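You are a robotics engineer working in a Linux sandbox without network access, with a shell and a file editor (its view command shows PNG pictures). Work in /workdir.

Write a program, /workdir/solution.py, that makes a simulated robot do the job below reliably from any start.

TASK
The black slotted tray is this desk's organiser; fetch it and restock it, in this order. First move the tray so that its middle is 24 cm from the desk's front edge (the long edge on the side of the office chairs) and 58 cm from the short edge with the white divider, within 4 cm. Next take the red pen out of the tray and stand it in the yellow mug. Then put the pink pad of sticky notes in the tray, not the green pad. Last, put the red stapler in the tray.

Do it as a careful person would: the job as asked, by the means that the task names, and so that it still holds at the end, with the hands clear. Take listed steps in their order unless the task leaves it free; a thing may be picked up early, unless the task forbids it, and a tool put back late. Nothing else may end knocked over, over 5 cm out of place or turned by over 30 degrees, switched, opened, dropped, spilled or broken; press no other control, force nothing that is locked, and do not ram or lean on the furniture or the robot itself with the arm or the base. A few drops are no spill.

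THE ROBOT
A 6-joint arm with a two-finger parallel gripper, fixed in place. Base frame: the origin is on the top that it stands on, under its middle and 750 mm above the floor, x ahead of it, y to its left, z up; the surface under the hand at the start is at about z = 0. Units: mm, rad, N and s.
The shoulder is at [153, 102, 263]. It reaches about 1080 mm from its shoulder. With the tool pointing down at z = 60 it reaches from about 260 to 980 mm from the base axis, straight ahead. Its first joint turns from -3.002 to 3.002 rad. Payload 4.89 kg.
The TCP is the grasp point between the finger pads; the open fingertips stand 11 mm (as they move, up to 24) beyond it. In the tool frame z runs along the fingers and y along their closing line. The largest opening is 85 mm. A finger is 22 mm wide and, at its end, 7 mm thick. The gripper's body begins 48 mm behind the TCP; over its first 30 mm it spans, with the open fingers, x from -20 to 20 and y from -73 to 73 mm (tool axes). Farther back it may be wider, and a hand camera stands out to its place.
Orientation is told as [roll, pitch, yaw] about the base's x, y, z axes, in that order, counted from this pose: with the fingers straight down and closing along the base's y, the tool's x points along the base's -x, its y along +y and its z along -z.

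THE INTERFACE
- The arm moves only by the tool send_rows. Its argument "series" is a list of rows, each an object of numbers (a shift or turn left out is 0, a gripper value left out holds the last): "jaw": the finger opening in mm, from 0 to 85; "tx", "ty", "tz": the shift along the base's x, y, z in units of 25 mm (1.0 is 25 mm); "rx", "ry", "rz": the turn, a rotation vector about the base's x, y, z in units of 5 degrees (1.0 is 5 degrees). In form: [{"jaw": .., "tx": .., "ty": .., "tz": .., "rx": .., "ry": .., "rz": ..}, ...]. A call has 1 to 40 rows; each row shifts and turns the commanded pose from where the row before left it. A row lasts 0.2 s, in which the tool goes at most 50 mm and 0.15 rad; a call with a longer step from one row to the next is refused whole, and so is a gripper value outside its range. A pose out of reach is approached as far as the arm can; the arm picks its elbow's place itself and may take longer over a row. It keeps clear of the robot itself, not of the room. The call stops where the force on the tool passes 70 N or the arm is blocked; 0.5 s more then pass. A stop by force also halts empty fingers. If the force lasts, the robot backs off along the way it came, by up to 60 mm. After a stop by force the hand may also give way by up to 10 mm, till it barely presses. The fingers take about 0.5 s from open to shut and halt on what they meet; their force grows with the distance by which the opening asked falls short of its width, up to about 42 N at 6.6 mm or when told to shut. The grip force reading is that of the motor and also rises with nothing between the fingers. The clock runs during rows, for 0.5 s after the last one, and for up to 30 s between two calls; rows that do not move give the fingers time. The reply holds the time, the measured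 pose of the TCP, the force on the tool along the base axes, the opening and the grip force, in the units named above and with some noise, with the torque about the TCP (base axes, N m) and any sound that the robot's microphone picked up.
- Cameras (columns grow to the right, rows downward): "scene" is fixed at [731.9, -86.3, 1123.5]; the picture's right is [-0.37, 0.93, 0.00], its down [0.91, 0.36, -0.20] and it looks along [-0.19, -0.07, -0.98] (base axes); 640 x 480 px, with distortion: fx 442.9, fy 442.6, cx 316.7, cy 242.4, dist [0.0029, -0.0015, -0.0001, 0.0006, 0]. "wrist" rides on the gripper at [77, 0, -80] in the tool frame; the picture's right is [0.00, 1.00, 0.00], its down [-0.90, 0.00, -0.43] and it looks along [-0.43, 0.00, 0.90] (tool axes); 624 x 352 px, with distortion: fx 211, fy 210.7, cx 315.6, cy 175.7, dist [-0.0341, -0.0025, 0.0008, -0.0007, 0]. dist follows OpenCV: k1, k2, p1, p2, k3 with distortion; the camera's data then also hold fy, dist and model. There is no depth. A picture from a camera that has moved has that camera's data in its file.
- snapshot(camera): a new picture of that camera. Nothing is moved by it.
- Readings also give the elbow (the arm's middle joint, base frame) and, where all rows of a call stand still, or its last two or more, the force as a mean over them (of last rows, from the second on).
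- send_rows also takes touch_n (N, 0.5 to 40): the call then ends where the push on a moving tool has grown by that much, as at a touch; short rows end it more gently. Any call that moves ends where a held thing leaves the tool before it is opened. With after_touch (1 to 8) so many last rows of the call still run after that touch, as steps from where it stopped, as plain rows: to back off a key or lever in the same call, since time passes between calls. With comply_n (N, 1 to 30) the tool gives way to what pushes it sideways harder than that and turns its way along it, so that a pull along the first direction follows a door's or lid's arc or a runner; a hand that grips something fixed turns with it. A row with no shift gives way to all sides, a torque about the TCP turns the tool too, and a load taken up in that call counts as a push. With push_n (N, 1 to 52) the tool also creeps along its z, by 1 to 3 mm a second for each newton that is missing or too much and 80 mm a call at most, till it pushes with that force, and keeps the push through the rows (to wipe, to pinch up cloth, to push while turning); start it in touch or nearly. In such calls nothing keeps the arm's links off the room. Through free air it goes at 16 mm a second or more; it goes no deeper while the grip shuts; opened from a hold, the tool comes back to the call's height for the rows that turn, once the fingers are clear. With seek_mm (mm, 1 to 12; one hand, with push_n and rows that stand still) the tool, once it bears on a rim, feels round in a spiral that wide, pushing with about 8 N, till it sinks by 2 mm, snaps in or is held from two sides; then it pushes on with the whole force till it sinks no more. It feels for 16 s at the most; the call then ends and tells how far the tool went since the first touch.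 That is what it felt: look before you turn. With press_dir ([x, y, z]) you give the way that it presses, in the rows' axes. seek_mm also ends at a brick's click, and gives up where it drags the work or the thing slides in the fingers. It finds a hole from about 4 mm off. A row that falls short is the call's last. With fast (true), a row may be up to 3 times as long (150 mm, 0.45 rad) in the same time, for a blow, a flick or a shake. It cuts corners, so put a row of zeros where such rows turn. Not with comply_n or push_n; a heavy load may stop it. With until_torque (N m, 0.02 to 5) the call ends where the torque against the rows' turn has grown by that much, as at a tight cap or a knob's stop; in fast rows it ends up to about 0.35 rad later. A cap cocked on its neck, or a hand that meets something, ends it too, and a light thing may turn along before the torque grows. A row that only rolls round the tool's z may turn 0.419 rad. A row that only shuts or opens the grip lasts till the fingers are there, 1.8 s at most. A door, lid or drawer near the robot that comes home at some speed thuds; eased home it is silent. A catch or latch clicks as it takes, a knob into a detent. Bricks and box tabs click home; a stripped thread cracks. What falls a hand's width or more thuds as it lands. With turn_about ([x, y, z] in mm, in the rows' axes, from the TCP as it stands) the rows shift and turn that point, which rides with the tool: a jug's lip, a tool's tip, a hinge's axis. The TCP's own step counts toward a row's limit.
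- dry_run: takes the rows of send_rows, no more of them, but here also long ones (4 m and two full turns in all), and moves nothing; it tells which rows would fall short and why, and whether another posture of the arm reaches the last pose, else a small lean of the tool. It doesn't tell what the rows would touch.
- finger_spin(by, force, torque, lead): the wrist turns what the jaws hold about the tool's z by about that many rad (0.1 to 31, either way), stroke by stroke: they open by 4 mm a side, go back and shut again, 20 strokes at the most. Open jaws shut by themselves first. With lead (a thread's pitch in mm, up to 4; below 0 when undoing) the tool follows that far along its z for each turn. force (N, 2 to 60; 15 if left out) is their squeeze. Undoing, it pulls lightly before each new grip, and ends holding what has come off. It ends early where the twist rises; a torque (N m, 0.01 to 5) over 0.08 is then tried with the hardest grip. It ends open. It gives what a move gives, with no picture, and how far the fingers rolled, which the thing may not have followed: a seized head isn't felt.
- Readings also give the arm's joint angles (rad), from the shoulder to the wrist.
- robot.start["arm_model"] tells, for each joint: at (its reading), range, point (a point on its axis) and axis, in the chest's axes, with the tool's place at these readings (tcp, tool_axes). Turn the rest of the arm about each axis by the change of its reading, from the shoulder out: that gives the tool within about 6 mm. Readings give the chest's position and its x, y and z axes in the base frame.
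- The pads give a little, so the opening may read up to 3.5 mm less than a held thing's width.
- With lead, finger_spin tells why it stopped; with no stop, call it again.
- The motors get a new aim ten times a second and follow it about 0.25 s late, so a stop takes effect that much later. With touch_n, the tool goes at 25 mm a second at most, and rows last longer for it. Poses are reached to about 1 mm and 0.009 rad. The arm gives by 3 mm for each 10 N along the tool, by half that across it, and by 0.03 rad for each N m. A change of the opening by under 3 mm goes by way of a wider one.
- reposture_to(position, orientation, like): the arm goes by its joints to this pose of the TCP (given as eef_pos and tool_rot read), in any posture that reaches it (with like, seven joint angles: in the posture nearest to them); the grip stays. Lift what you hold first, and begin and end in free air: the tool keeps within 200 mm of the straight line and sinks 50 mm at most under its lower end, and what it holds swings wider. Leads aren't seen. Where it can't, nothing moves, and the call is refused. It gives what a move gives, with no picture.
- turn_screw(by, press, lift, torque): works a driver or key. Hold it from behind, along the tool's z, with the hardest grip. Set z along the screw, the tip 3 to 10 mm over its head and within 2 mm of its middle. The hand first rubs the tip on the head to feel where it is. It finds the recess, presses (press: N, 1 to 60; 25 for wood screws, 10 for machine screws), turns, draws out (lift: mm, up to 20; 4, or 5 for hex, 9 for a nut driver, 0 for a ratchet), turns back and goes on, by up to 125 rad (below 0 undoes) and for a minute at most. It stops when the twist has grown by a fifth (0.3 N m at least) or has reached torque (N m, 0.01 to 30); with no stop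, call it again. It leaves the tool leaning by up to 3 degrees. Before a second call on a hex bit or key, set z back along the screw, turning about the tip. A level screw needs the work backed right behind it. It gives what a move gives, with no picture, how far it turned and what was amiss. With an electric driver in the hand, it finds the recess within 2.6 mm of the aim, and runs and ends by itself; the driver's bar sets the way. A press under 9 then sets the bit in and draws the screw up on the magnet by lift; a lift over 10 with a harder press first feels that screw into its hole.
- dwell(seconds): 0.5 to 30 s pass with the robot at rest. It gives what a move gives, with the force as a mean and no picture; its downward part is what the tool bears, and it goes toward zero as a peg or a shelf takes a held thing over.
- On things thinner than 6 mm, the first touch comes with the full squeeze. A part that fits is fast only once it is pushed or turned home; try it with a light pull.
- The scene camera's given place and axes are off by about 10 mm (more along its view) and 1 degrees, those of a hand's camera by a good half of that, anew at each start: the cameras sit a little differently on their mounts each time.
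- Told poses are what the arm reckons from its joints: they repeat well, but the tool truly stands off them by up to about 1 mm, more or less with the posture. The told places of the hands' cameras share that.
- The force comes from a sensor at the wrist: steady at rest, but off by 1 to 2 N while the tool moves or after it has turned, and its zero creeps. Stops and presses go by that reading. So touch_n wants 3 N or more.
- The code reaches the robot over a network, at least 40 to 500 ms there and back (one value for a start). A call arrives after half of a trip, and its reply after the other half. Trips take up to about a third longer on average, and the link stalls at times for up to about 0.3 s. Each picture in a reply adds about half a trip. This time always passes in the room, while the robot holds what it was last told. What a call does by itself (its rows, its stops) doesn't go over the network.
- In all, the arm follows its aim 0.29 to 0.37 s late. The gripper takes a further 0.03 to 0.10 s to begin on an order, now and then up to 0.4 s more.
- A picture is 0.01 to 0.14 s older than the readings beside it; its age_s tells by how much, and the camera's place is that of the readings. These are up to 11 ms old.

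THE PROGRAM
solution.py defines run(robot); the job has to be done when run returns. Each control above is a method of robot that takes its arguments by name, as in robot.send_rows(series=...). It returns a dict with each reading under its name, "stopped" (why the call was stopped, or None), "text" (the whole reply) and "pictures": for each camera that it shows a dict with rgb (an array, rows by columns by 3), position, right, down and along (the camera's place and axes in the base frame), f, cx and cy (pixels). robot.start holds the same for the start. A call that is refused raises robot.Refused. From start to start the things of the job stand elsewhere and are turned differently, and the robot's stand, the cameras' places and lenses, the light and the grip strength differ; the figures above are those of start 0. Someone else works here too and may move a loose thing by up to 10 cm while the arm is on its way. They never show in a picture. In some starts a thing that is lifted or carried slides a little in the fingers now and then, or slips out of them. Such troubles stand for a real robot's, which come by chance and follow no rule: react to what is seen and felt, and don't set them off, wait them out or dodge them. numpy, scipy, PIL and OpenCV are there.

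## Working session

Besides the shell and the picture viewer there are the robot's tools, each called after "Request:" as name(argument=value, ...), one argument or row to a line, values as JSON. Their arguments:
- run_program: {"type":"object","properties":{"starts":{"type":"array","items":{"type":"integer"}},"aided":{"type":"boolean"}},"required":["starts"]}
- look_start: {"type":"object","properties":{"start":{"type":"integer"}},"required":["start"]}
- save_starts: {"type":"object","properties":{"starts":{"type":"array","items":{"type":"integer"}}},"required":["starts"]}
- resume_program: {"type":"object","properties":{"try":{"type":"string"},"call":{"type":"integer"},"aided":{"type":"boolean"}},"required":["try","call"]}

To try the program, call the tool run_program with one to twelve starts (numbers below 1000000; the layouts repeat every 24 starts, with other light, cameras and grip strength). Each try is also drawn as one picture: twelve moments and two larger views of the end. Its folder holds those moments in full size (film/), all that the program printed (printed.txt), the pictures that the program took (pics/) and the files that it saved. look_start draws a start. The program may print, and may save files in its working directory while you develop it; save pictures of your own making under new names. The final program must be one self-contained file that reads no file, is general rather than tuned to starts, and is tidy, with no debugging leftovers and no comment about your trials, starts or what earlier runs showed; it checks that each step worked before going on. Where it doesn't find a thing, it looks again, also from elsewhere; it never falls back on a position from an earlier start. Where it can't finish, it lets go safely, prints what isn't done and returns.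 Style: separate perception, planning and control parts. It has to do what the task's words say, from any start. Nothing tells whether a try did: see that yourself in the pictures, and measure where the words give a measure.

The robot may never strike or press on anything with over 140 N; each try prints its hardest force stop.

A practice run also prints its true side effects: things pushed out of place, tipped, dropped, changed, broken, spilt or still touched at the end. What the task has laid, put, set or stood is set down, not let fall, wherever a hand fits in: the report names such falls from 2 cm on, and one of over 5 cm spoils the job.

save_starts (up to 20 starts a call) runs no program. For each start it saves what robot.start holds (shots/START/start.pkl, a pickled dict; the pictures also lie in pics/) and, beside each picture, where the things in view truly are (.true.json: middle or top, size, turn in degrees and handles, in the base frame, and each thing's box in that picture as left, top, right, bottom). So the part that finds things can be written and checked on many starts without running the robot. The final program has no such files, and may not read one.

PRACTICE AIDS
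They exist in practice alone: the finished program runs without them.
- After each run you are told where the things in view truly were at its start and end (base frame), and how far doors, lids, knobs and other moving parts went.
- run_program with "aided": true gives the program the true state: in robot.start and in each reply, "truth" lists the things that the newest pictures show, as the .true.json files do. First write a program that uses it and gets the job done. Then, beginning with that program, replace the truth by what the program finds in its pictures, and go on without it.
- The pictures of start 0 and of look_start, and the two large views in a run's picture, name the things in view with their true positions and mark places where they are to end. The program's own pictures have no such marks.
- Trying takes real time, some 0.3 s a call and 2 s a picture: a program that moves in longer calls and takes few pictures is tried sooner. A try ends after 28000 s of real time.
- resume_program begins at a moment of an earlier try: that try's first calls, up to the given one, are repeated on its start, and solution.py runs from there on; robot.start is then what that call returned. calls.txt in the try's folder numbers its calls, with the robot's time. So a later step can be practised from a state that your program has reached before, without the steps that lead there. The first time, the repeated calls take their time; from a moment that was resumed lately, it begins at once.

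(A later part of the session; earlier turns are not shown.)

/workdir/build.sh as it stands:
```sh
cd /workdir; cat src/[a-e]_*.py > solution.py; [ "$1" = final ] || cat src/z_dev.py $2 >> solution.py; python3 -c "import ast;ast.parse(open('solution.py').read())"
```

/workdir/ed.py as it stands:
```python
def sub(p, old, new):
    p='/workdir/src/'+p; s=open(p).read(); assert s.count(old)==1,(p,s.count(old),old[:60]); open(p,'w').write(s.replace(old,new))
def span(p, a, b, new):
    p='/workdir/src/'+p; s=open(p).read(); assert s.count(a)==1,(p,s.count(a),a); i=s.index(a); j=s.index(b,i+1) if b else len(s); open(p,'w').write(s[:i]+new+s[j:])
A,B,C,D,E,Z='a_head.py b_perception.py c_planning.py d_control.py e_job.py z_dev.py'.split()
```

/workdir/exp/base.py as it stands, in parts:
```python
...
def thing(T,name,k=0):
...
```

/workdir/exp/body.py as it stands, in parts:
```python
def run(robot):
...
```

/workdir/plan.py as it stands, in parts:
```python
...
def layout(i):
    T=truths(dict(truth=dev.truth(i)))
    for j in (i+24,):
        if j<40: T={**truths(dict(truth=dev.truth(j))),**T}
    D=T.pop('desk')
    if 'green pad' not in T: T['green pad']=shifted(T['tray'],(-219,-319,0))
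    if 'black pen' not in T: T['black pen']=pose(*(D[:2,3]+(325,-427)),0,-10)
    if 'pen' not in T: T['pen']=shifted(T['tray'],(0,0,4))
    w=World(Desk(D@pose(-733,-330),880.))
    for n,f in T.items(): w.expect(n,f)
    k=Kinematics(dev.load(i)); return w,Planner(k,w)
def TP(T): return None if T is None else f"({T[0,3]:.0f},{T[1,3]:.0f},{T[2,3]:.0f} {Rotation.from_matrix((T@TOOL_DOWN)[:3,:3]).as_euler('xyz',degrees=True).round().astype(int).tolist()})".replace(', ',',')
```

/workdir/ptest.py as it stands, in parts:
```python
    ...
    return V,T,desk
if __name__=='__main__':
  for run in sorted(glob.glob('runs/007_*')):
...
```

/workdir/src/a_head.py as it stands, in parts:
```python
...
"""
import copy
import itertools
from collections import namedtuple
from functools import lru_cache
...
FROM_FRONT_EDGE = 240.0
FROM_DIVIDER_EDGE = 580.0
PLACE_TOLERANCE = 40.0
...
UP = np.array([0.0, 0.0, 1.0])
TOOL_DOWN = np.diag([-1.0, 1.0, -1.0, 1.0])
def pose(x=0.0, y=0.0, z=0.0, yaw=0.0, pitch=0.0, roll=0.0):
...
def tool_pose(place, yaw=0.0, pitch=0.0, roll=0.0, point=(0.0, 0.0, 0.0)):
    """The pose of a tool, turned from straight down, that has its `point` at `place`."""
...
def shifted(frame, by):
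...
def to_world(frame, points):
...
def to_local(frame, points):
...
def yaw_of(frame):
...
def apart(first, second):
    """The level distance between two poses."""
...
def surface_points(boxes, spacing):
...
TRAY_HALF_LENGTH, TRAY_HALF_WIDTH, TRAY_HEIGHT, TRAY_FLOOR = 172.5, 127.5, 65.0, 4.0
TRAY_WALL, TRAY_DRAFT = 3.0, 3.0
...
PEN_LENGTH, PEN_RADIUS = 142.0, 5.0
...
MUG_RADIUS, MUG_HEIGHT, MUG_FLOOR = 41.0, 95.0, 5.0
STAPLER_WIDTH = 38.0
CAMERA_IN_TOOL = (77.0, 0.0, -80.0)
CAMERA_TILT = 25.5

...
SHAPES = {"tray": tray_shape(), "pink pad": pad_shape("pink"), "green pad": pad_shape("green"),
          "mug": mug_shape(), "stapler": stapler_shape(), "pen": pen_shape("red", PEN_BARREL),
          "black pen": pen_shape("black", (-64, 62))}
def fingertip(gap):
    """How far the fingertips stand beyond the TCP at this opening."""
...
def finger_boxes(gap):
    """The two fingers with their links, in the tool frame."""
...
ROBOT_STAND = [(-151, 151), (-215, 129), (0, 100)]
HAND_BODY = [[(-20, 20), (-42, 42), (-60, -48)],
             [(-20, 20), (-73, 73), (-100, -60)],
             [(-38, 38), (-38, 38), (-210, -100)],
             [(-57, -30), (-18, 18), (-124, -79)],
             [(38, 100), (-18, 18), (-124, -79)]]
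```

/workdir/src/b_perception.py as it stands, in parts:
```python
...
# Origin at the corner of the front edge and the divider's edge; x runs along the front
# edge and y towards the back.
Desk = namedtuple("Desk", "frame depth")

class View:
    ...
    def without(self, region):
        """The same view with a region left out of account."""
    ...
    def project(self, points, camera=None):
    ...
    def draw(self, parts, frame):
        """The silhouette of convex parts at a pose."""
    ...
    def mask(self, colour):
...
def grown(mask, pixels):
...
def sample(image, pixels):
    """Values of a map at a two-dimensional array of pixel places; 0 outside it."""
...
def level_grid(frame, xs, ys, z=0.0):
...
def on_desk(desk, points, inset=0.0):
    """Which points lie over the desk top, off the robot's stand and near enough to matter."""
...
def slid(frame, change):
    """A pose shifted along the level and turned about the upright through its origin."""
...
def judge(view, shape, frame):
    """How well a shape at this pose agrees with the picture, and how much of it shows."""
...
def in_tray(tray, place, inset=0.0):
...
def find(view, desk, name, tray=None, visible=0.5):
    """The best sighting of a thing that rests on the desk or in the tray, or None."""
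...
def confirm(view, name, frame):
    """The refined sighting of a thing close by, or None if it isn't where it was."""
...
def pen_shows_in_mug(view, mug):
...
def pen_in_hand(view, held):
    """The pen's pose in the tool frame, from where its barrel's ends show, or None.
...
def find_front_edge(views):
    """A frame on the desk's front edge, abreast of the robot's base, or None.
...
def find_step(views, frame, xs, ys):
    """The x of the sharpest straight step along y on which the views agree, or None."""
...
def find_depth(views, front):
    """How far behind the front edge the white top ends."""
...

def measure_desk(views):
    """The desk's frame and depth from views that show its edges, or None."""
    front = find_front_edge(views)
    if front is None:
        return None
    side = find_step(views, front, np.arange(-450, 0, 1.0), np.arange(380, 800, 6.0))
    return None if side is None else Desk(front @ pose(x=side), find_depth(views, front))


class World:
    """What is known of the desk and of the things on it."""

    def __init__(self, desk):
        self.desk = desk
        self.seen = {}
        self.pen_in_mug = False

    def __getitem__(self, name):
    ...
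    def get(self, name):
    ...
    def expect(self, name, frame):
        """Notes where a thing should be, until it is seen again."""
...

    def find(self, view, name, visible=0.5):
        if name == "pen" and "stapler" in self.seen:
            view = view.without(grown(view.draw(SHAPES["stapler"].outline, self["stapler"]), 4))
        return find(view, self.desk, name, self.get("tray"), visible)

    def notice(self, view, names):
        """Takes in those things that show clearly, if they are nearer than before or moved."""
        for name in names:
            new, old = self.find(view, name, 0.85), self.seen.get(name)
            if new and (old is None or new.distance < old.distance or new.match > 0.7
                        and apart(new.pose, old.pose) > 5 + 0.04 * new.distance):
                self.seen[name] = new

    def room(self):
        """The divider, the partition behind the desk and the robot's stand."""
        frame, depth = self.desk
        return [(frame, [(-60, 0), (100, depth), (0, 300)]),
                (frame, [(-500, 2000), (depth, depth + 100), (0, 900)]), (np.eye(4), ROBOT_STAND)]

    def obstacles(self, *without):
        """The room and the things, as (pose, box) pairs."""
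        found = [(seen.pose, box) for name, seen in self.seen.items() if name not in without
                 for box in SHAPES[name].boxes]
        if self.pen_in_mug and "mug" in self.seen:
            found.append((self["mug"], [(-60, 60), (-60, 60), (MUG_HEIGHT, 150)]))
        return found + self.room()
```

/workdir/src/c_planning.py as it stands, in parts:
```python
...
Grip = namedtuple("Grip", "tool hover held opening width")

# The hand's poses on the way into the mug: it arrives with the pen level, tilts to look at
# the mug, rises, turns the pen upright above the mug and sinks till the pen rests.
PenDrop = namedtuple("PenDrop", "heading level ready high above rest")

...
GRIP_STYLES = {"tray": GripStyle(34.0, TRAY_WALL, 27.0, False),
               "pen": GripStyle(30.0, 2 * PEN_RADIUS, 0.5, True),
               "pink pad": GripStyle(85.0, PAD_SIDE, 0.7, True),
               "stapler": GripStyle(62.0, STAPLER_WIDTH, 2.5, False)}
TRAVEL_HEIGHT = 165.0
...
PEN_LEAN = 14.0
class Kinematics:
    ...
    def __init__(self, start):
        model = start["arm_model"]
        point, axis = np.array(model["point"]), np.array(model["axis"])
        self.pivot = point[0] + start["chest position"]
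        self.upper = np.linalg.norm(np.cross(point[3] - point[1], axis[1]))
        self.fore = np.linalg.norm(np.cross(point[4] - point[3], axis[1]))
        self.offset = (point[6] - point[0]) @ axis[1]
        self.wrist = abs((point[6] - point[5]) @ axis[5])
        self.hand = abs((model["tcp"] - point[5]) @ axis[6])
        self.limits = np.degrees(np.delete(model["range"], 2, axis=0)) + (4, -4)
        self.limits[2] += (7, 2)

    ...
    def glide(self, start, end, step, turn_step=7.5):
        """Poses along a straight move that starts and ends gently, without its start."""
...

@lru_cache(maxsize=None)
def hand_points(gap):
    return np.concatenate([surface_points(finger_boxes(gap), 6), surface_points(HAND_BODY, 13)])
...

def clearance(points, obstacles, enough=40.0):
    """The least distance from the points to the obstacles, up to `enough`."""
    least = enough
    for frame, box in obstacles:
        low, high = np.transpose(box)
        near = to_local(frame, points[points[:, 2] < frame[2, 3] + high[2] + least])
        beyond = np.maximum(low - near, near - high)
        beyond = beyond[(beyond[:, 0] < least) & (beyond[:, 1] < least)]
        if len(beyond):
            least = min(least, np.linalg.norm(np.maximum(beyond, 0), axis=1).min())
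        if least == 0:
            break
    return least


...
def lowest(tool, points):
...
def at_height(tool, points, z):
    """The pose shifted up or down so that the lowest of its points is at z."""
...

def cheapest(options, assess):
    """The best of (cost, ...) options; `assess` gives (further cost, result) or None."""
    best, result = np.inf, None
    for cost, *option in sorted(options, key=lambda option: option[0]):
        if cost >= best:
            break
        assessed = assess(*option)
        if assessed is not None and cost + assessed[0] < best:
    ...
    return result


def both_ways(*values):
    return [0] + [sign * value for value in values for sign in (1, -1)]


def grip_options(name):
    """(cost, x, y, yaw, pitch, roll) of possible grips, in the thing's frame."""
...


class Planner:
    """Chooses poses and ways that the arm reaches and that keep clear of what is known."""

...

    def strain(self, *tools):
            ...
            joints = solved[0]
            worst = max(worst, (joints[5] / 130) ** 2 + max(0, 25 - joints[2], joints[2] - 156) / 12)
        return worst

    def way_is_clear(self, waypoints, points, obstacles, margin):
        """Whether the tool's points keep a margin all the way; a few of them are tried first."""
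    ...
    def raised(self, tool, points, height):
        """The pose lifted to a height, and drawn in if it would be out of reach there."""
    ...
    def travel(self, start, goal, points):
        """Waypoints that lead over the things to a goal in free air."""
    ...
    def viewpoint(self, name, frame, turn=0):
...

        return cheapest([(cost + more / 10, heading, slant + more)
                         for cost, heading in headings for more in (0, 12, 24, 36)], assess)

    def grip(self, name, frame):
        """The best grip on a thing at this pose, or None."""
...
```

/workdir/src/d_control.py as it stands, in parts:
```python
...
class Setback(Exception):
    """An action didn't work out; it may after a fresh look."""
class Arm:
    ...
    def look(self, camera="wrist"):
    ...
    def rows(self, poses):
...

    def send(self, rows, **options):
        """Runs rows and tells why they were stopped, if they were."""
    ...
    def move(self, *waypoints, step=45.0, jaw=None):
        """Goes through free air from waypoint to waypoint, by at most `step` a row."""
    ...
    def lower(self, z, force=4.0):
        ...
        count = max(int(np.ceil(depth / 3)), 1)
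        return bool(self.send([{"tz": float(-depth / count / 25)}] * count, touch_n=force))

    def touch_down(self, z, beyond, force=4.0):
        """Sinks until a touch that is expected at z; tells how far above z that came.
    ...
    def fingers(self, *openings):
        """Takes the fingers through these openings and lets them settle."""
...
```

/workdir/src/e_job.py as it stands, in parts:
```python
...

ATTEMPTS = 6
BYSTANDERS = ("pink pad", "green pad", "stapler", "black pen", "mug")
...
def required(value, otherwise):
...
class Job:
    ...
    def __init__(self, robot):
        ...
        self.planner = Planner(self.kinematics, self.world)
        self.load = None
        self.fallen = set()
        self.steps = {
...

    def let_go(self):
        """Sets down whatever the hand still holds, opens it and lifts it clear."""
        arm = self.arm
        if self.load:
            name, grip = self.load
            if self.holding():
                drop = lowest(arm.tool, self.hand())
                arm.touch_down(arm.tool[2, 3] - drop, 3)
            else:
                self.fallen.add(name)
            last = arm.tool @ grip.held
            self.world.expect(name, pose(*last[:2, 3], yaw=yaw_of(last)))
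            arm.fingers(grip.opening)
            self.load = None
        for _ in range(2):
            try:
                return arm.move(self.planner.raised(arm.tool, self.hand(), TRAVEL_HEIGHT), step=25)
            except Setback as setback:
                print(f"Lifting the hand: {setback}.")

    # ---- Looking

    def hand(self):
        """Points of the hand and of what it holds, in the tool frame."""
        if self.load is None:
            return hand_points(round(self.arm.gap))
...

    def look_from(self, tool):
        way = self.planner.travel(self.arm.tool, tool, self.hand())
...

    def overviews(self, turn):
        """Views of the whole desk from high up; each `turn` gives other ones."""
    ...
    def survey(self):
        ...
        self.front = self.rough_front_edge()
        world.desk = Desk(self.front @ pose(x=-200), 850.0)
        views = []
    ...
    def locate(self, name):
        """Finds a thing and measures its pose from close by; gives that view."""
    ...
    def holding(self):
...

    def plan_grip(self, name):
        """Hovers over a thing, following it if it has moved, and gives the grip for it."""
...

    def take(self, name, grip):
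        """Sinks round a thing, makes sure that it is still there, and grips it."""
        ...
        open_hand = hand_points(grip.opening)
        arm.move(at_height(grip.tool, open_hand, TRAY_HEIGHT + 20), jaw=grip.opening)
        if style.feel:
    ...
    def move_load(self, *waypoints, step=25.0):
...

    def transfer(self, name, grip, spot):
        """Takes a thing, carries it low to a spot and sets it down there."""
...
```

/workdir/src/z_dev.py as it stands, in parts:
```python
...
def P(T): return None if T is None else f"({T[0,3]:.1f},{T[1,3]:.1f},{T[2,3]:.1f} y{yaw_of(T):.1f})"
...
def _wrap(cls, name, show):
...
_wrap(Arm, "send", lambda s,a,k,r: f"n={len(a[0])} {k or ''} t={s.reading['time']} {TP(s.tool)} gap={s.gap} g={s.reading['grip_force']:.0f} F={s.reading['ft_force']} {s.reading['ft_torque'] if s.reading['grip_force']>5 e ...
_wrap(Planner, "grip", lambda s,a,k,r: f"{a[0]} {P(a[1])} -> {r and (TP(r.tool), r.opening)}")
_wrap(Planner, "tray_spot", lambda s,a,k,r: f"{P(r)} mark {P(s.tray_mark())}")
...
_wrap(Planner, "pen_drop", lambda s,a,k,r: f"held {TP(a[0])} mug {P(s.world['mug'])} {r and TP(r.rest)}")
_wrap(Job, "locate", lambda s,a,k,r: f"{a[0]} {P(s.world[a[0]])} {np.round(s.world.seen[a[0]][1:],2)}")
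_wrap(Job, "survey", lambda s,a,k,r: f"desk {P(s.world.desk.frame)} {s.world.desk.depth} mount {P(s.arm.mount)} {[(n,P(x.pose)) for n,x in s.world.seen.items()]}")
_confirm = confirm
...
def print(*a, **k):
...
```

View /workdir/tmp/a.png

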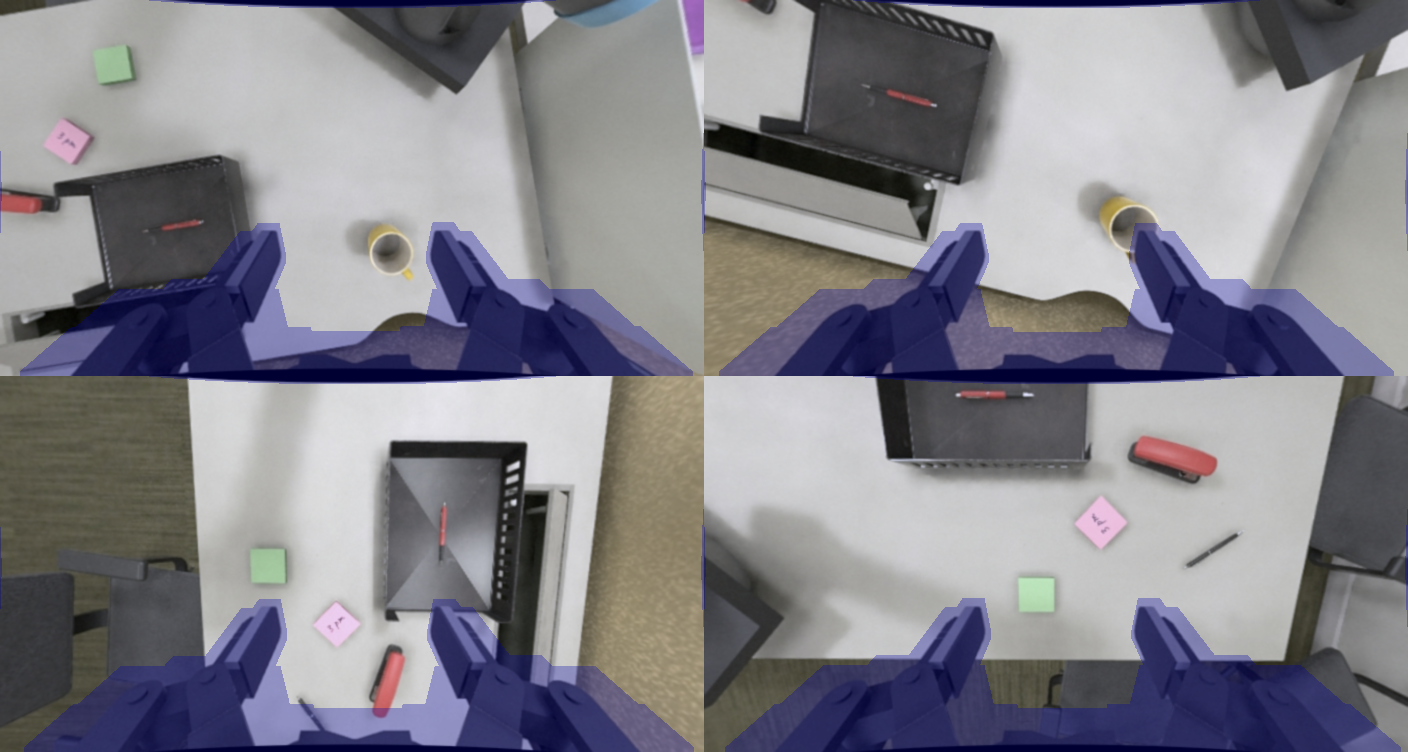

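```bash
cd /workdir && cp -r src tmp/src_v1 && cat exp/body.py | head -30 && cat > tmp/e.py <<'EOF'
exec(open('/workdir/ed.py').read())
sub(A,"import copy\n","import copy\nimport heapq\n")
sub(B,'''# edge and y towards the back.
Desk = namedtuple("Desk", "frame depth")''','''# edge and y towards the back. The open cable hatch at the back begins at x = `hatch`.
Desk = namedtuple("Desk", "frame depth hatch")''')
span(B,"def measure_desk(views):","class World:",'''def find_hatch(views, frame, depth):
    """How far along the desk the dark opening of the cable hatch begins."""
    xs = np.arange(0, 1200, 5.0)
    grid = level_grid(frame, xs, np.arange(depth - HATCH_WIDTH - 20, depth - 70, 5.0))
    dark = sum(sample(view.mask("black"), view.project(grid)).sum(0) for view in views)
    seen = sum(sample(view.valid, view.project(grid)).sum(0) for view in views)
    return float(xs[np.cumsum(0.25 * seen - dark).argmax()])


def measure_desk(views):
    """The desk's frame and measures from views that show its edges, or None."""
    front = find_front_edge(views)
    if front is None:
        return None
    side = find_step(views, front, np.arange(-450, 0, 1.0), np.arange(380, 800, 6.0))
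    if side is None:
        return None
    frame, depth = front @ pose(x=side), find_depth(views, front)
    return Desk(frame, depth, find_hatch(views, frame, depth))


''')
sub(A,"STAPLER_WIDTH = 38.0\n","STAPLER_WIDTH = 38.0\nHATCH_WIDTH, HATCH_HEIGHT = 150.0, 70.0\n")
span(B,"    def find(self, view, name, visible=0.5):","    def obstacles(",'''    def find(self, view, name, visible=0.5):
        if name == "pen" and "stapler" in self.seen:
            view = view.without(grown(view.draw(SHAPES["stapler"].outline, self["stapler"]), 4))
        if name == "black pen":
            view = view.without(grown(view.mask("red"), 4))
        return find(view, self.desk, name, self.get("tray"), visible)

    def notice(self, view, names):
        """Takes in those things that show clearly, if they are nearer than before or moved."""
        for name in names:
            new, old = self.find(view, name, 0.85), self.seen.get(name)
            if new is None:
                continue
            moved = (old and new.match > 0.7 and apart(new.pose, old.pose) > 5 + 0.04 * new.distance
                     and judge(view, SHAPES[name], old.pose).match < 0.7 * new.match)
            if old is None or moved or new.distance < old.distance:
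                self.seen[name] = new

    def room(self):
        """The divider, the partition behind the desk, the hatch's flap and the robot's stand."""
        frame, depth, hatch = self.desk
        return [(frame, [(-60, 0), (100, depth), (0, 300)]),
                (frame, [(-500, 2000), (depth, depth + 100), (0, 900)]),
                (frame, [(hatch - 20, 2000), (depth - HATCH_WIDTH, depth), (0, HATCH_HEIGHT)]),
                (np.eye(4), ROBOT_STAND)]

''')
sub(C,'''# The hand's poses on the way into''','''# A grip, the waypoints along which the thing is carried, and the tool pose that they lead to.
Plan = namedtuple("Plan", "grip way goal")

# The hand's poses on the way into''')
sub(C,'"PenDrop", "heading level','"PenDrop", "level')
sub(C,"self.limits[2] += (7, 2)","self.limits[2] += (7, -3)")
sub(C,"joints[2] - 156) / 12","joints[2] - 150) / 12")
span(C,"def cheapest(","def both_ways",'''def ranked(options, assess):
    """Yields (cost, result) for the feasible ones of (cost, ...) options, the cheapest first.

    `assess` takes an option and gives its further cost and its result, or None.
    """
    waiting = []
    for order, (cost, *option) in enumerate(sorted(options, key=lambda option: option[0])):
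        while waiting and waiting[0][0] <= cost:
            yield heapq.heappop(waiting)[::2]
        further, result = assess(*option) or (np.inf, None)
        if np.isfinite(further):
            heapq.heappush(waiting, (cost + further, order, result))
    yield from (entry[::2] for entry in sorted(waiting))


def cheapest(ranking):
    return next((result for _, result in ranking), None)


def length_of(way):
    return sum(map(apart, way, way[1:]))


''')
span(C,"def grip_options(name):","class Planner:",'''def grip_options(name, by_its_head=False):
    """(cost, x, y, yaw, pitch, roll) of possible grips, in the thing's frame."""
    product = itertools.product
    if name == "tray":
        return [(abs(x) / 12, x, side * (TRAY_HALF_WIDTH - 3.5), yaw, 0,
                 -side * TRAY_DRAFT * np.cos(np.radians(yaw)))
                for x, side, yaw in product(both_ways(20, 40), (-1, 1), (0, 180))]
    if name == "pen":
        places = ([(0, -44, 0), (1.5, -36, 0), (2, -52, 0)] if by_its_head else
                  [(abs(x) / 20, x, yaw) for x in both_ways(20, 35, 48, 58) for yaw in (0, 180)])
        return [(cost + abs(pitch) / 8 + (roll / 6) ** 2, x, 0, yaw, pitch, roll)
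                for (cost, x, yaw), pitch, roll in product(places, (0, -10, -20, -30, 8),
                                                           both_ways(5, 10, 15))]
    if name == "pink pad":
        return [(abs(x) / 12 + abs(pitch) / 6, x, 0, yaw, pitch, 0)
                for x, yaw, pitch in product(both_ways(12, 24), range(0, 360, 90),
                                             both_ways(8, 16, 24, 32))]
    return [((x / 18) ** 2 + abs(pitch) / 10 + abs(roll) / 2, x, 0, yaw, pitch, roll)
            for x, yaw, pitch, roll in product(both_ways(10, 20, 30, 40), (0, 180),
                                               range(-36, 37, 6), both_ways(3, 6, 10, 15))]


''')
sub(C,'''        return cheapest([(cost + more / 10, heading, slant + more)
                         for cost, heading in headings for more in (0, 12, 24, 36)], assess)''',
'''        return cheapest(ranked([(cost + more / 10, heading, slant + more)
                                for cost, heading in headings for more in (0, 12, 24, 36)], assess))''')
span(C,"    def grip(self, name, frame):",None,'''    # ---- Grips

    def grips(self, name, by_its_head=False):
        """The best few (cost, grip) options for a thing."""
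        style, frame, obstacles = GRIP_STYLES[name], self.world[name], self.world.obstacles(name)
        tip = (0, 0, fingertip(style.width) - 4)
        itself = [(frame, box) for box in SHAPES[name].boxes]

        def assess(x, y, yaw, pitch, roll):
            def tool_with(roll):
                local = tool_pose((x, y, 0), yaw, pitch, roll, tip)
                return frame @ at_height(local, hand_points(style.width), style.tip_height)

            def with_opening(opening):
                hand = to_world(tool, np.r_[hand_points(opening), hand_points(style.width)])
                room = clearance(swept_up(hand, (-3, 20, 45)), obstacles, 12)
                grip = Grip(tool, hover, held, opening, style.width)
                return (strain + (12 - room) ** 2 / 20, grip) if room > 1.5 else None

            tool = tool_with(roll)
            hover = tool @ (pose(60, 0, -200) if name == "tray" else pose(z=-105))
            held = np.linalg.inv(tool if name == "tray" else tool_with(0)) @ frame
            strain = self.strain(tool, hover, shifted(tool, 80 * UP), shifted(tool, -6 * UP))
            if np.isinf(strain) or clearance(to_world(tool, BODY_POINTS), itself) < 3:
                return None
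            openings = [(0, style.opening), (1.5, min(style.opening, style.width + 10))]
            return next(ranked(openings, with_opening), None)

        return list(itertools.islice(ranked(grip_options(name, by_its_head), assess), 20))

    # ---- Spots to set things down on, as (cost, pose) options

    def tray_mark(self):
        return self.world.desk.frame @ pose(FROM_DIVIDER_EDGE, FROM_FRONT_EDGE)

    def roomy(self, name, spots, least, enough, ignoring=()):
        """The best of the spots that leave a thing some room, at a cost where that is scant."""
        obstacles = self.world.obstacles(*self.world.moving_with(name), *ignoring)

        def assess(spot):
            room = clearance(to_world(spot, thing_points(name)), obstacles, enough)
            return (3 * (enough - room) / (enough - least), spot) if room > least else None

        return list(itertools.islice(ranked(spots, assess), 200))

    def tray_spots(self, ignoring=()):
        """The tray goes as near to the mark as it fits, turned a little if need be."""
        mark = pose(*self.tray_mark()[:2, 3], yaw=yaw_of(self.world["tray"]))
        shifts = [(0, 0)] + [(r * np.cos(t), r * np.sin(t)) for r in (5, 10, 15, 20)
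                             for t in np.radians(range(0, 360, 45))]
        spots = [((x * x + y * y) / 130 + (turn / 12) ** 2, slid(mark, (x, y, turn)))
                 for x, y in shifts for turn in range(-44, 45, 4)]
        return self.roomy("tray", spots, 7, 12, ignoring)

    def spots_in_tray(self, name):
        """The pad goes towards the closed end, the stapler across the open one."""
        best_x, square = (-70, 90) if name == "pink pad" else (80, 180)
        spots = [(abs(x - best_x) / 30 + abs(y) / 30 + ((yaw - 90) % square > 0) + (yaw % 90 > 0),
                  self.world["tray"] @ pose(x, y, TRAY_FLOOR, yaw)) for x in range(-100, 111, 15)
                 for y in both_ways(25, 50, 70) for yaw in range(0, 360, 30)]
        return self.roomy(name, spots, 7, 22)

    def spots_aside(self, name):
        """Open places within easy reach near a thing, away from the tray's mark."""
        world, spots = self.world, []
        for x, y, turn in itertools.product(range(-300, 301, 50), range(-300, 301, 50), (0, 90)):
            spot = slid(world[name], (x, y, turn))
            inside = in_tray(world["tray"], spot[:3, 3])
            spot[2, 3] = TRAY_FLOOR if inside else 0.0
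            beside = on_desk(world.desk, spot[:3, 3], 90) and apart(spot, self.tray_mark()) > 290
            if (x or y) and (name == "pen" if inside else beside):
                far = max(0.0, np.hypot(*spot[:2, 3]) - 800)
                spots.append((np.hypot(x, y) / 60 + turn / 90 + far / 20, spot))
        return self.roomy(name, spots, 30, 60)

    # ---- Ways

    def detours(self, start, goal):
        """Level ways for the tray from one tool pose to another."""
        middle = shifted(goal, (start[:3, 3] - goal[:3, 3]) / 2)
        return [[start, goal]] + [[start, shifted(middle, (x, y, 0)), goal]
                                  for x in range(-180, 181, 60) for y in range(-180, 181, 60)]

    def ways_by_open_end(self, start, goal, held):
        """Level ways for a held thing: straight, or round the tray's walls into or out of it."""
        tray = self.world["tray"]
        starts_in, ends_in = (in_tray(tray, (tool @ held)[:3, 3]) for tool in (start, goal))
        if starts_in == ends_in:
            return self.detours(start, goal)
        if starts_in:
            return [way[::-1] for way in self.ways_by_open_end(goal, start, held)]
        x, y, _ = to_local(tray, (start @ held)[:3, 3])

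        def at(tool, x, y):
            return shifted(tool, to_world(tray, (x, y, 0)) - (tool @ held)[:3, 3])

        vias = [[]]
        for gate, middle in itertools.product(TRAY_HALF_LENGTH + np.array([70, 110, 160]),
                                              (0, np.copysign(40, y))):
            vias.append([at(goal, gate, middle)])
            for lane in np.copysign(TRAY_HALF_WIDTH + np.array([70, 120, 180]), y):
                vias.append([at(start, gate, lane), at(goal, gate, middle)])
                if abs(lane) > abs(y):
                    vias.append([at(start, x, lane)] + vias[-1])
        return [[start, *via, goal] for via in vias]

    def carry(self, name, grip, goal):
        """A low, short and clear way for a gripped thing to above a tool pose, or None."""
        start, obstacles = grip.tool, self.world.obstacles(*self.world.moving_with(name))
        routes = (self.detours(start, goal) if name == "tray" else
                  self.ways_by_open_end(start, goal, grip.held))
        load = to_world(grip.held, thing_points(name))
        points = np.r_[hand_points(grip.width), load]

        @lru_cache(maxsize=None)
        def bounds(height, slack):
            """The obstacles, widened as far as the way's ends allow, and the margin to them."""
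            ends = np.concatenate([to_world(at_height(p, load, height), points) for p in (start, goal)])
            gaps = np.array([clearance(ends, [obstacle], 50) for obstacle in obstacles])
            margin = min(gaps.min() - 1, 9)
            return list(map(widened, obstacles, np.clip((gaps - margin - 2) * 0.7, 0, slack))), margin

        def assess(height, slack, route):
            wide, margin = bounds(height, slack)
            way = [at_height(p, load, height) for p in route]
            return (0, way) if margin > 3 and self.way_is_clear(way, points, wide, margin) else None

        return cheapest(ranked([(height + cost + length_of(route) / 20, height, slack, route)
                                for height in CARRY_HEIGHTS for route in routes
                                for slack, cost in ((26, 0), (14, 6), (3, 24))], assess))

    # ---- Whole plans

    def completed(self, name, choices):
        """Yields a plan for each of the first few (cost, (grip, goal)) choices that has a way."""
        for _, (grip, goal) in itertools.islice(choices, 8):
            way = self.carry(name, grip, goal)
            if way:
                yield Plan(grip, way, goal)

    def transfers(self, name, spots):
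        """Plans that take a thing to one of the spots, the best first."""
        obstacles = self.world.obstacles(*self.world.moving_with(name))

        def best_spot(grip):
            def assess(spot):
                tool = spot @ np.linalg.inv(grip.held)
                hand = swept_up(to_world(tool, hand_points(grip.opening)), (0, 30))
                strain = self.strain(shifted(tool, -5 * UP), shifted(tool, 80 * UP))
                room = 0 if np.isinf(strain) else clearance(hand, obstacles, 22)
                return (strain + (22 - room) / 4, (grip, tool)) if room > 6 else None

            return next(ranked(spots, assess), None)

        return self.completed(name, ranked(self.grips(name), best_spot))

    def pen_transfers(self):
        """Plans that take the pen to the start of its way into the mug, the best first."""
        def best_drop(grip):
            drops = self.pen_drops(grip.held, yaw_of(self.world.desk.frame), range(-165, 181, 15))
            return next(((cost, (grip, drop.level)) for cost, drop in drops), None)

        return self.completed("pen", ranked(self.grips("pen", by_its_head=True)[:6], best_drop))

    def pen_drops(self, held, heading, turns=(0,)):
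        """Ranks the ways to stand a held pen on the mug's floor, leaning to the rim.

        The hand comes from the side that `heading` points to, or from one of `turns` off it.
        """
        mug, obstacles = self.world["mug"], self.world.obstacles("pen")
        head, foot = to_world(held, [(x * PEN_LENGTH / 2, 0, PEN_RADIUS) for x in (-1, 1)])
        upright = np.degrees(np.arctan2(head[0] - foot[0], foot[2] - head[2]))
        hand = hand_points(GRIP_STYLES["pen"].opening)
        loaded = np.r_[hand, to_world(held, thing_points("pen"))]

        def assess(heading, lean):
            side = pose(*mug[:2, 3], yaw=heading)
            ahead = MUG_RADIUS - 15 - (MUG_HEIGHT - MUG_FLOOR) * np.tan(np.radians(lean))
            rest = side @ tool_pose((ahead, 0, MUG_FLOOR), pitch=upright - lean, point=foot)
            above = shifted(rest, (MUG_HEIGHT + 15) * UP)
            room = clearance(to_world(rest, hand), obstacles, 10)
            for height in (30, 80, 120) if room > 3 else ():
                level, ready = (at_height(side @ tool_pose((135, 0, 0), pitch=pitch), loaded, height)
                                for pitch in (0, 50))
                high = at_height(ready, loaded, max(height, MUG_HEIGHT + 5))
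                way = [level, ready, high, above]
                cost = self.strain(*way, rest) + (10 - room) / 3 + height / 40
                if np.isfinite(cost) and self.way_is_clear(way, loaded, obstacles, 8):
                    return cost, PenDrop(*way, rest)
            return None

        return ranked([(abs(turn) / 40 + abs(more) / 3, heading + turn, PEN_LEAN + more)
                       for turn in turns for more in both_ways(4, 8)], assess)
''')
span(C,"@lru_cache(maxsize=None)\ndef hand_points","def clearance",'''BODY_POINTS = surface_points(HAND_BODY, 12)


@lru_cache(maxsize=None)
def hand_points(gap):
    return np.r_[surface_points(finger_boxes(gap), 6), BODY_POINTS]


@lru_cache(maxsize=None)
def thing_points(name):
    if name != "tray":
        return surface_points(SHAPES[name].boxes, 7)
    floor = [(-TRAY_HALF_LENGTH, TRAY_HALF_LENGTH), (-TRAY_HALF_WIDTH, TRAY_HALF_WIDTH), (0, 0)]
    return surface_points(SHAPES[name].boxes + [floor], 14)


def swept_up(points, heights):
    return np.concatenate([points + height * UP for height in heights])


''')
sub(B,'''    def room(self):''','''    def moving_with(self, name):
        """The names of a thing and of all that is carried along with it."""
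        if name != "tray":
            return [name]
        return [other for other in self.seen if in_tray(self["tray"], self[other][:3, 3])]

    def room(self):''')
EOF
python3 tmp/e.py
cat > pl_all.py <<'EOF'
exec(open('/workdir/plan.py').read())
def hs(p,name): return (len(p.way),int(round(lowest(p.way[0],to_world(p.grip.held,thing_points(name))))),int(length_of(p.way)))
def sim(w,p):
    o=[]; t0=time.time()
    pl=next(p.transfers('tray',p.tray_spots()),None)
    if pl is None: return ['NO tray plan']
    s=pl.goal@pl.grip.held; side='near' if to_local(w.desk.frame,pl.grip.tool[:3,3])[1]<to_local(w.desk.frame,w['tray'][:3,3])[1] else 'FAR'
    o.append(f"tray {side} d{apart(s,p.tray_mark()):.0f} t{yaw_of(s)-yaw_of(w['tray']):.0f} {hs(pl,'tray')} {time.time()-t0:.0f}s")
    w.expect('pen',s@np.linalg.inv(w['tray'])@w['pen']); w.expect('tray',s); t0=time.time()
    pl=next(p.pen_transfers(),None)
    o.append('NO pen' if pl is None else f"pen {TP(pl.grip.tool).split()[1]} h{yaw_of(pl.goal@TOOL_DOWN):.0f} {hs(pl,'pen')} {time.time()-t0:.0f}s")
    del w.seen['pen']; w.pen_in_mug=True
    for n in ('pink pad','stapler'):
        t0=time.time(); pl=next(p.transfers(n,p.spots_in_tray(n)),None)
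        if pl is None: o.append('NO '+n); continue
        o.append(f"{n[:4]} {TP(pl.grip.tool).split()[1]} {hs(pl,n)} {time.time()-t0:.0f}s"); w.expect(n,pl.goal@pl.grip.held)
    return o
if __name__=='__main__':
  for i in map(int,sys.argv[1:]) if sys.argv[1:] else range(24):
    print(i,' | '.join(sim(*layout(i))).replace(', ',',').replace(' 0s',''),flush=True)
EOF
sed -i 's/Desk(D@pose(-733,-330),880.)/Desk(D@pose(-733,-330),877.,690.)/' plan.py
python3 pl_all.py
```

```text
def run(robot):
    k=Kinematics(robot.start); a=Arm(robot,k); global _known; _known=set(robot.start); 
    class J: load=None
    _job.append(J); import re
    print(k.limits.round().tolist(),k.hand,k.wrist,k.offset)
    out=[]
    for bearing in (-50,-20,10,35):
      for z,pitch,roll,dy in ((25,0,0,0),(130,0,0,0),(250,0,0,0),(350,0,0,0),(25,20,0,0),(25,-20,0,0),(220,-20,0,0),(25,0,25,0),(25,0,-25,0),(120,76,0,-60),(230,76,0,-60),(120,76,0,60)):
        R=pose(yaw=bearing); way=[R@tool_pose((r,0,z),dy,pitch,roll) for r in np.arange(440,190,-8.)]
        pre=k.glide(a.tool,way[0],300,60); r=robot.dry_run(series=a.rows(pre+way)); t=r.get('would fall short') or ''
        m=re.search(r'rows? (\d+)',t); n=int(m.group(1))-len(pre)-1 if m else len(way)
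        mine=next((i for i,w in enumerate(way) if k.solve(w) is None),len(way)); s=k.solve(way[max(min(n,mine)-1,0)])
        L(bearing,z,pitch,roll,dy,'r',440-8*(n-1),'mine',440-8*(mine-1),s and (round(s[0][2]),round(np.hypot(*s[1][1][:2])),round(np.hypot(*s[1][2][:2])),round(s[1][1][2])),'body' in t[:260])
0 tray near d0 t0 (3,23,385) 1s | pen [0,0,-45]) h-30 (4,23,780) 1s | pink [0,0,-5]) (3,23,383) 1s | stap [0,0,35]) (2,23,432) 2s
1 tray FAR d10 t12 (3,14,380) 1s | pen [0,0,-33]) h-45 (4,23,748) 1s | pink [0,0,-95]) (2,80,525) 2s | stap [0,0,-27]) (3,23,312) 2s
2 tray FAR d0 t0 (2,23,293) 1s | pen [0,0,-45]) h-45 (4,23,750) 1s | pink [0,0,-34]) (3,23,420) 2s | stap [0,0,-72]) (3,23,408) 2s
3 tray FAR d20 t8 (3,14,324) 2s | pen [0,0,-37]) h-45 (4,23,684) 1s | pink [0,0,-153]) (2,80,237) 2s | stap [0,0,-106]) (3,23,293) 2s
4 tray near d10 t-20 (3,23,486) 1s | pen [0,0,-65]) h-45 (2,80,277) 1s | pink [0,0,-87]) (3,23,336) 1s | stap [0,0,-81]) (3,23,334) 2s
5 tray FAR d20 t8 (3,14,378) 2s | pen [0,0,-37]) h-45 (4,23,788) 1s | pink [0,0,-51]) (3,23,544) 1s | stap [0,0,22]) (3,23,421) 2s
6 tray FAR d10 t-36 (3,14,244) 1s | pen [0,0,-81]) h-45 (4,23,1024) 1s | pink [0,0,-100]) (3,34,449) 2s | stap [0,0,36]) (3,23,508) 1s
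7 tray FAR d10 t12 (3,14,413) 1s | pen [0,0,-33]) h-45 (4,23,736) 1s | pink [0,0,-36]) (3,23,502) 1s | stap [0,0,-29]) (3,23,501) 2s
8 tray FAR d10 t12 (2,14,296) 1s | pen [0,0,-33]) h-45 (4,23,766) 1s | pink [0,0,14]) (4,23,658) 2s | stap [0,0,-26]) (3,23,459) 2s
9 tray FAR d0 t0 (3,14,336) 1s | pen [0,0,-45]) h-45 (4,23,750) 1s | pink [0,0,-10]) (3,23,441) 1s | stap [0,0,31]) (2,23,439) 2s
10 tray near d0 t0 (2,23,380) 1s | pen [0,0,-45]) h-45 (4,23,775) 1s | pink [0,0,-35]) (3,23,405) 1s | stap [3,0,-123]) (3,23,470) 2s
11 tray near d10 t-20 (2,23,424) 1s | pen [0,0,-65]) h-45 (4,23,929) 1s | pink [0,0,-14]) (4,23,653) 1s | stap [0,0,-108]) (3,23,442) 2s
12 tray FAR d10 t12 (2,14,314) 1s | pen [0,0,-33]) h-45 (4,23,810) 1s | pink [0,0,-3]) (2,34,546) 1s | stap [0,0,-114]) (3,23,371) 2s
13 tray FAR d10 t12 (3,14,410) 1s | pen [0,0,-33]) h-45 (4,23,812) 1s | pink [0,0,-88]) (3,23,513) 1s | stap [0,-12,-63]) (3,23,496) 2s
14 tray near d10 t12 (3,23,443) 1s | pen [0,0,-33]) h-45 (4,23,528) 1s | pink [0,0,-53]) (3,23,454) 1s | stap [0,0,-72]) (3,23,444) 2s
15 tray near d0 t0 (3,23,454) 1s | pen [0,0,-45]) h-45 (4,23,647) 1s | pink [0,0,-41]) (3,23,343) 1s | stap [0,0,-79]) (3,23,391) 2s
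16 tray FAR d10 t12 (3,23,406) 1s | pen [0,0,-33]) h-45 (4,23,623) 1s | pink [0,0,-59]) (3,23,552) 1s | stap [0,0,-63]) (3,23,403) 2s
17 tray FAR d10 t12 (2,23,370) 1s | pen [0,0,-33]) h-45 (4,23,778) 1s | pink [0,0,-92]) (3,23,384) 1s | stap [0,24,-157]) (2,23,497) 2s
18 tray FAR d5 t12 (2,23,389) 1s | pen [0,0,-33]) h-45 (4,23,787) 1s | pink [0,0,-45]) (3,23,353) 1s | stap [0,-30,-57]) (3,23,625) 2s
19 tray FAR d10 t12 (2,14,286) 1s | pen [0,0,-33]) h-45 (4,23,712) 1s | pink [0,0,-82]) (4,23,834) 2s | stap [0,0,-81]) (2,23,438) 2s
20 tray near d0 t0 (3,14,290) 1s | pen [0,0,-45]) h-30 (4,23,905) 1s | pink [0,0,-62]) (3,23,534) 1s | stap [0,0,-93]) (3,23,438) 2s
21 tray near d20 t24 (3,23,388) 2s | pen [0,0,-21]) h-45 (4,23,662) 1s | pink [0,0,-51]) (2,23,569) 1s | stap [0,0,-30]) (3,23,374) 2s
22 tray FAR d10 t12 (2,23,394) 1s | pen [0,0,-33]) h-45 (4,23,763) 1s | pink [0,0,-15]) (3,23,367) | stap [0,0,1]) (3,23,430) 2s
23 tray near d0 t0 (2,14,359) | pen [0,0,-45]) h-60 (4,23,787) 1s | pink [0,0,-36]) (3,23,609) 1s | stap [0,-6,-22]) (3,23,496) 2s
```

```bash
cd /workdir && cat > tmp/e.py <<'EOF'
exec(open('/workdir/ed.py').read())
sub(C,'''            openings = [(0, style.opening)''','''            if name == "tray":
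                strain += np.hypot(*tool[:2, 3]) / 50
            openings = [(0, style.opening)''')
sub(D,'''    def send(self, rows''','''    def reaches(self, waypoints):
        """Asks the robot whether it could follow these waypoints; nothing moves."""
        poses = [tool for start, end in zip([self.tool] + waypoints, waypoints)
                 for tool in self.kinematics.glide(start, end, 400, 120)]
        try:
            return not self.robot.dry_run(series=self.rows(poses[:40])).get("would fall short")
        except self.robot.Refused:
            return False

    def send(self, rows''')
sub(D,'''        return bool(self.send([{"tz": float(-depth / count / 25)}] * count, touch_n=force))
''','''        touched = self.send([{"tz": float(-depth / count / 25)}] * count, touch_n=force)
        if not touched and self.tool[2, 3] > z + 5:
            raise Setback("the arm can't go low enough here")
        return bool(touched)
''')
sub(E,"ATTEMPTS = 6","ATTEMPTS = 10")
sub(E,"        self.load = None\n        self.fallen = set()","        self.front = None\n        self.load = None\n        self.fallen = set()")
sub(E,"Desk(self.front @ pose(x=-200), 850.0)","Desk(self.front @ pose(x=-200), 850.0, 0.0)")
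span(E,"    def let_go(self):","    # ---- Looking",'''    def let_go(self):
        """Sets down whatever the hand still holds, opens it and lifts it clear."""
        for action in (self.set_down_here, self.release_here, self.lift_clear, self.lift_clear):
            try:
                action()
            except Setback as setback:
                print(f"Letting go: {setback}.")

    def set_down_here(self):
        if self.load and self.holding():
            self.arm.touch_down(self.arm.tool[2, 3] - lowest(self.arm.tool, self.hand()), 3)

    def release_here(self):
        if self.load:
            name, grip = self.load
            last = self.arm.tool @ grip.held
            self.world.expect(name, pose(*last[:2, 3], yaw=yaw_of(last)))
            self.fallen.add(name)
            self.load = None
            self.arm.fingers(grip.opening)

    def lift_clear(self):
        self.arm.move(self.planner.raised(self.arm.tool, self.hand(), TRAVEL_HEIGHT), step=25)

''')
span(E,"    def look_from(self, tool):","    def overviews",'''    def go_to(self, tool, jaw=None):
        way = self.planner.travel(self.arm.tool, tool, self.hand())
        self.arm.move(*way[:-1])
        self.arm.move(way[-1], jaw=jaw)

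    def look_from(self, tool):
        self.go_to(tool, 85 if self.arm.gap < 80 else None)
        return self.arm.look()

''')
span(E,"    def plan_grip(self, name):","    def take(",'''    def within_reach(self, plan):
        there = self.planner.travel(self.arm.tool, plan.grip.hover, self.hand())
        return self.arm.reaches([*there, plan.grip.tool, *plan.way, shifted(plan.goal, -5 * UP)])

    def approach(self, name, plans):
        """Hovers over a thing, following it if it has moved, and gives the plan for it.

        `plans` yields the possible plans, the best first; without any, None is given.
        """
        world, view = self.world, None
        for _ in range(5):
            plan = next(filter(self.within_reach, plans()), None)
            if plan is None or view and apart(plan.grip.hover, view.tool) < 35:
                return plan
            view = self.look_from(plan.grip.hover)
            world.notice(view, [other for other in BYSTANDERS if other != name])
            found = confirm(view, name, world[name]) if name == "tray" else world.find(view, name)
            if found is None:
                break
            world.seen[name] = found
        raise Setback(f"the {name} is no longer where it was")

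''')
sub(E,"arm.move(at_height(grip.tool, open_hand, TRAY_HEIGHT + 20), jaw=grip.opening)","self.go_to(at_height(grip.tool, open_hand, TRAY_HEIGHT + 20), grip.opening)")
span(E,"    def transfer(self, name, grip, spot):","def run(robot):",'''    def transfer(self, name, plan):
        """Takes a thing, carries it low and sets it down."""
        arm, (grip, way, goal) = self.arm, plan
        self.take(name, grip)
        self.move_load(*way, shifted(goal, min(way[-1][2, 3] - goal[2, 3], 25) * UP))
        arm.touch_down(goal[2, 3], 4, 6 if name in ("tray", "stapler") else 4)
        if not self.holding():
            raise Setback(f"the {name} slipped out of the fingers")
        arm.fingers(grip.width + 4, grip.opening)
        self.load = None
        self.fallen.discard(name)
        self.world.expect(name, goal @ grip.held)
        arm.move(at_height(arm.tool, self.hand(), TRAY_HEIGHT + 25), step=20)

    def set_aside(self, name):
        """Moves a thing to an open place, where it is out of the way and easy to grip."""
        planner = self.planner
        plan = self.approach(name, lambda: planner.transfers(name, planner.spots_aside(name)))
        self.transfer(name, required(plan, f"the hand can't get at the {name}"))

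    # ---- The tray

    def tray_is_placed(self):
        self.locate("tray")
        miss = apart(self.world["tray"], self.planner.tray_mark())
        return miss < PLACE_TOLERANCE - 12 and "tray" not in self.fallen

    def move_tray(self):
        world, planner = self.world, self.planner
        for name in ("mug", "stapler", "pink pad"):
            if name == "mug" or name not in world.seen:
                self.locate(name)
        plan = self.approach("tray", lambda: planner.transfers("tray", planner.tray_spots()))
        for name in ("pink pad", "stapler") if plan is None else ():
            if planner.tray_spots(ignoring=[name]):
                self.locate(name)
                return self.set_aside(name)
        riders = {name: np.linalg.inv(world["tray"]) @ world[name]
                  for name in world.moving_with("tray")}
        try:
            self.transfer("tray", required(plan, "there is no way for the tray"))
        finally:
            tray = self.arm.tool @ plan.grip.held if self.load else world["tray"]
            for name, place in riders.items():
                world.expect(name, pose(*tray[:2, 3], yaw=yaw_of(tray)) @ place)

    # ---- The pen

    def pen_is_stood(self):
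        view = self.locate("mug")
        self.world.pen_in_mug = pen_shows_in_mug(view, self.world["mug"])
        if self.world.pen_in_mug:
            self.world.seen.pop("pen", None)
        return self.world.pen_in_mug

    def stand_pen(self):
        arm, world = self.arm, self.world
        if "pen" not in world.seen:
            world.expect("pen", shifted(world["tray"], TRAY_FLOOR * UP))
        self.locate("pen")
        plan = self.approach("pen", self.planner.pen_transfers)
        if plan is None:
            return self.set_aside("pen")
        grip = plan.grip
        self.take("pen", grip)
        del world.seen["pen"]
        self.move_load(*plan.way)
        drop = self.aim_pen(grip, yaw_of(plan.goal @ TOOL_DOWN))
        early = arm.touch_down(drop.rest[2, 3], 6, 3)
        if not self.holding() or early > 15:
            self.move_load(drop.above, drop.high, drop.ready, drop.level)
            raise Setback("the pen did not reach the mug's floor")
        arm.fingers(grip.width + 5, grip.opening)
        self.load = None
        world.pen_in_mug = True
        arm.move(shifted(arm.tool @ pose(z=-45), 25 * UP), step=12)

    def aim_pen(self, grip, heading):
        """Brings the held pen over the mug, by how both are seen; gives the final plan."""
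        def planned(held):
            return required(cheapest(self.planner.pen_drops(held, heading)), "the mug is out of reach")

        def updated():
            view = self.arm.look()
            held = required(pen_in_hand(view, grip.held), "the pen has shifted in the fingers")
            self.load = "pen", grip._replace(held=held)
            self.world.notice(view, ["mug"])
            return planned(held)

        self.move_load(planned(grip.held).ready)
        drop = updated()
        self.move_load(drop.high, drop.above)
        drop = updated()
        self.move_load(drop.above)
        return drop

    # ---- The pad and the stapler

    def is_stocked(self, name):
        self.locate(name)
        inside = in_tray(self.world["tray"], to_world(self.world[name], thing_points(name)), 3)
        return inside.all() and name not in self.fallen

    def stock(self, name):
        planner = self.planner
        plan = self.approach(name, lambda: planner.transfers(name, planner.spots_in_tray(name)))
        if plan is None:
            self.set_aside(name)
        else:
            self.transfer(name, plan)


''')
span(Z,'_wrap(Planner, "grip"','_wrap(Job, "locate"','''_wrap(Job, "approach", lambda s,a,k,r: f"{a[0]} {P(s.world[a[0]])} -> {r and (TP(r.grip.tool), r.grip.opening, [TP(x) for x in r.way], P(r.goal @ r.grip.held))} mark {P(s.planner.tray_mark())}")
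_wrap(Arm, "reaches", lambda s,a,k,r: r)
_wrap(Planner, "pen_drops", lambda s,a,k,r: f"held {TP(a[0])} mug {P(s.world['mug'])}")
''')
sub(Z,"{s.world.desk.depth} mount","{s.world.desk[1:]} mount")
EOF
python3 tmp/e.py && sh build.sh
```

```text
(no output)
```

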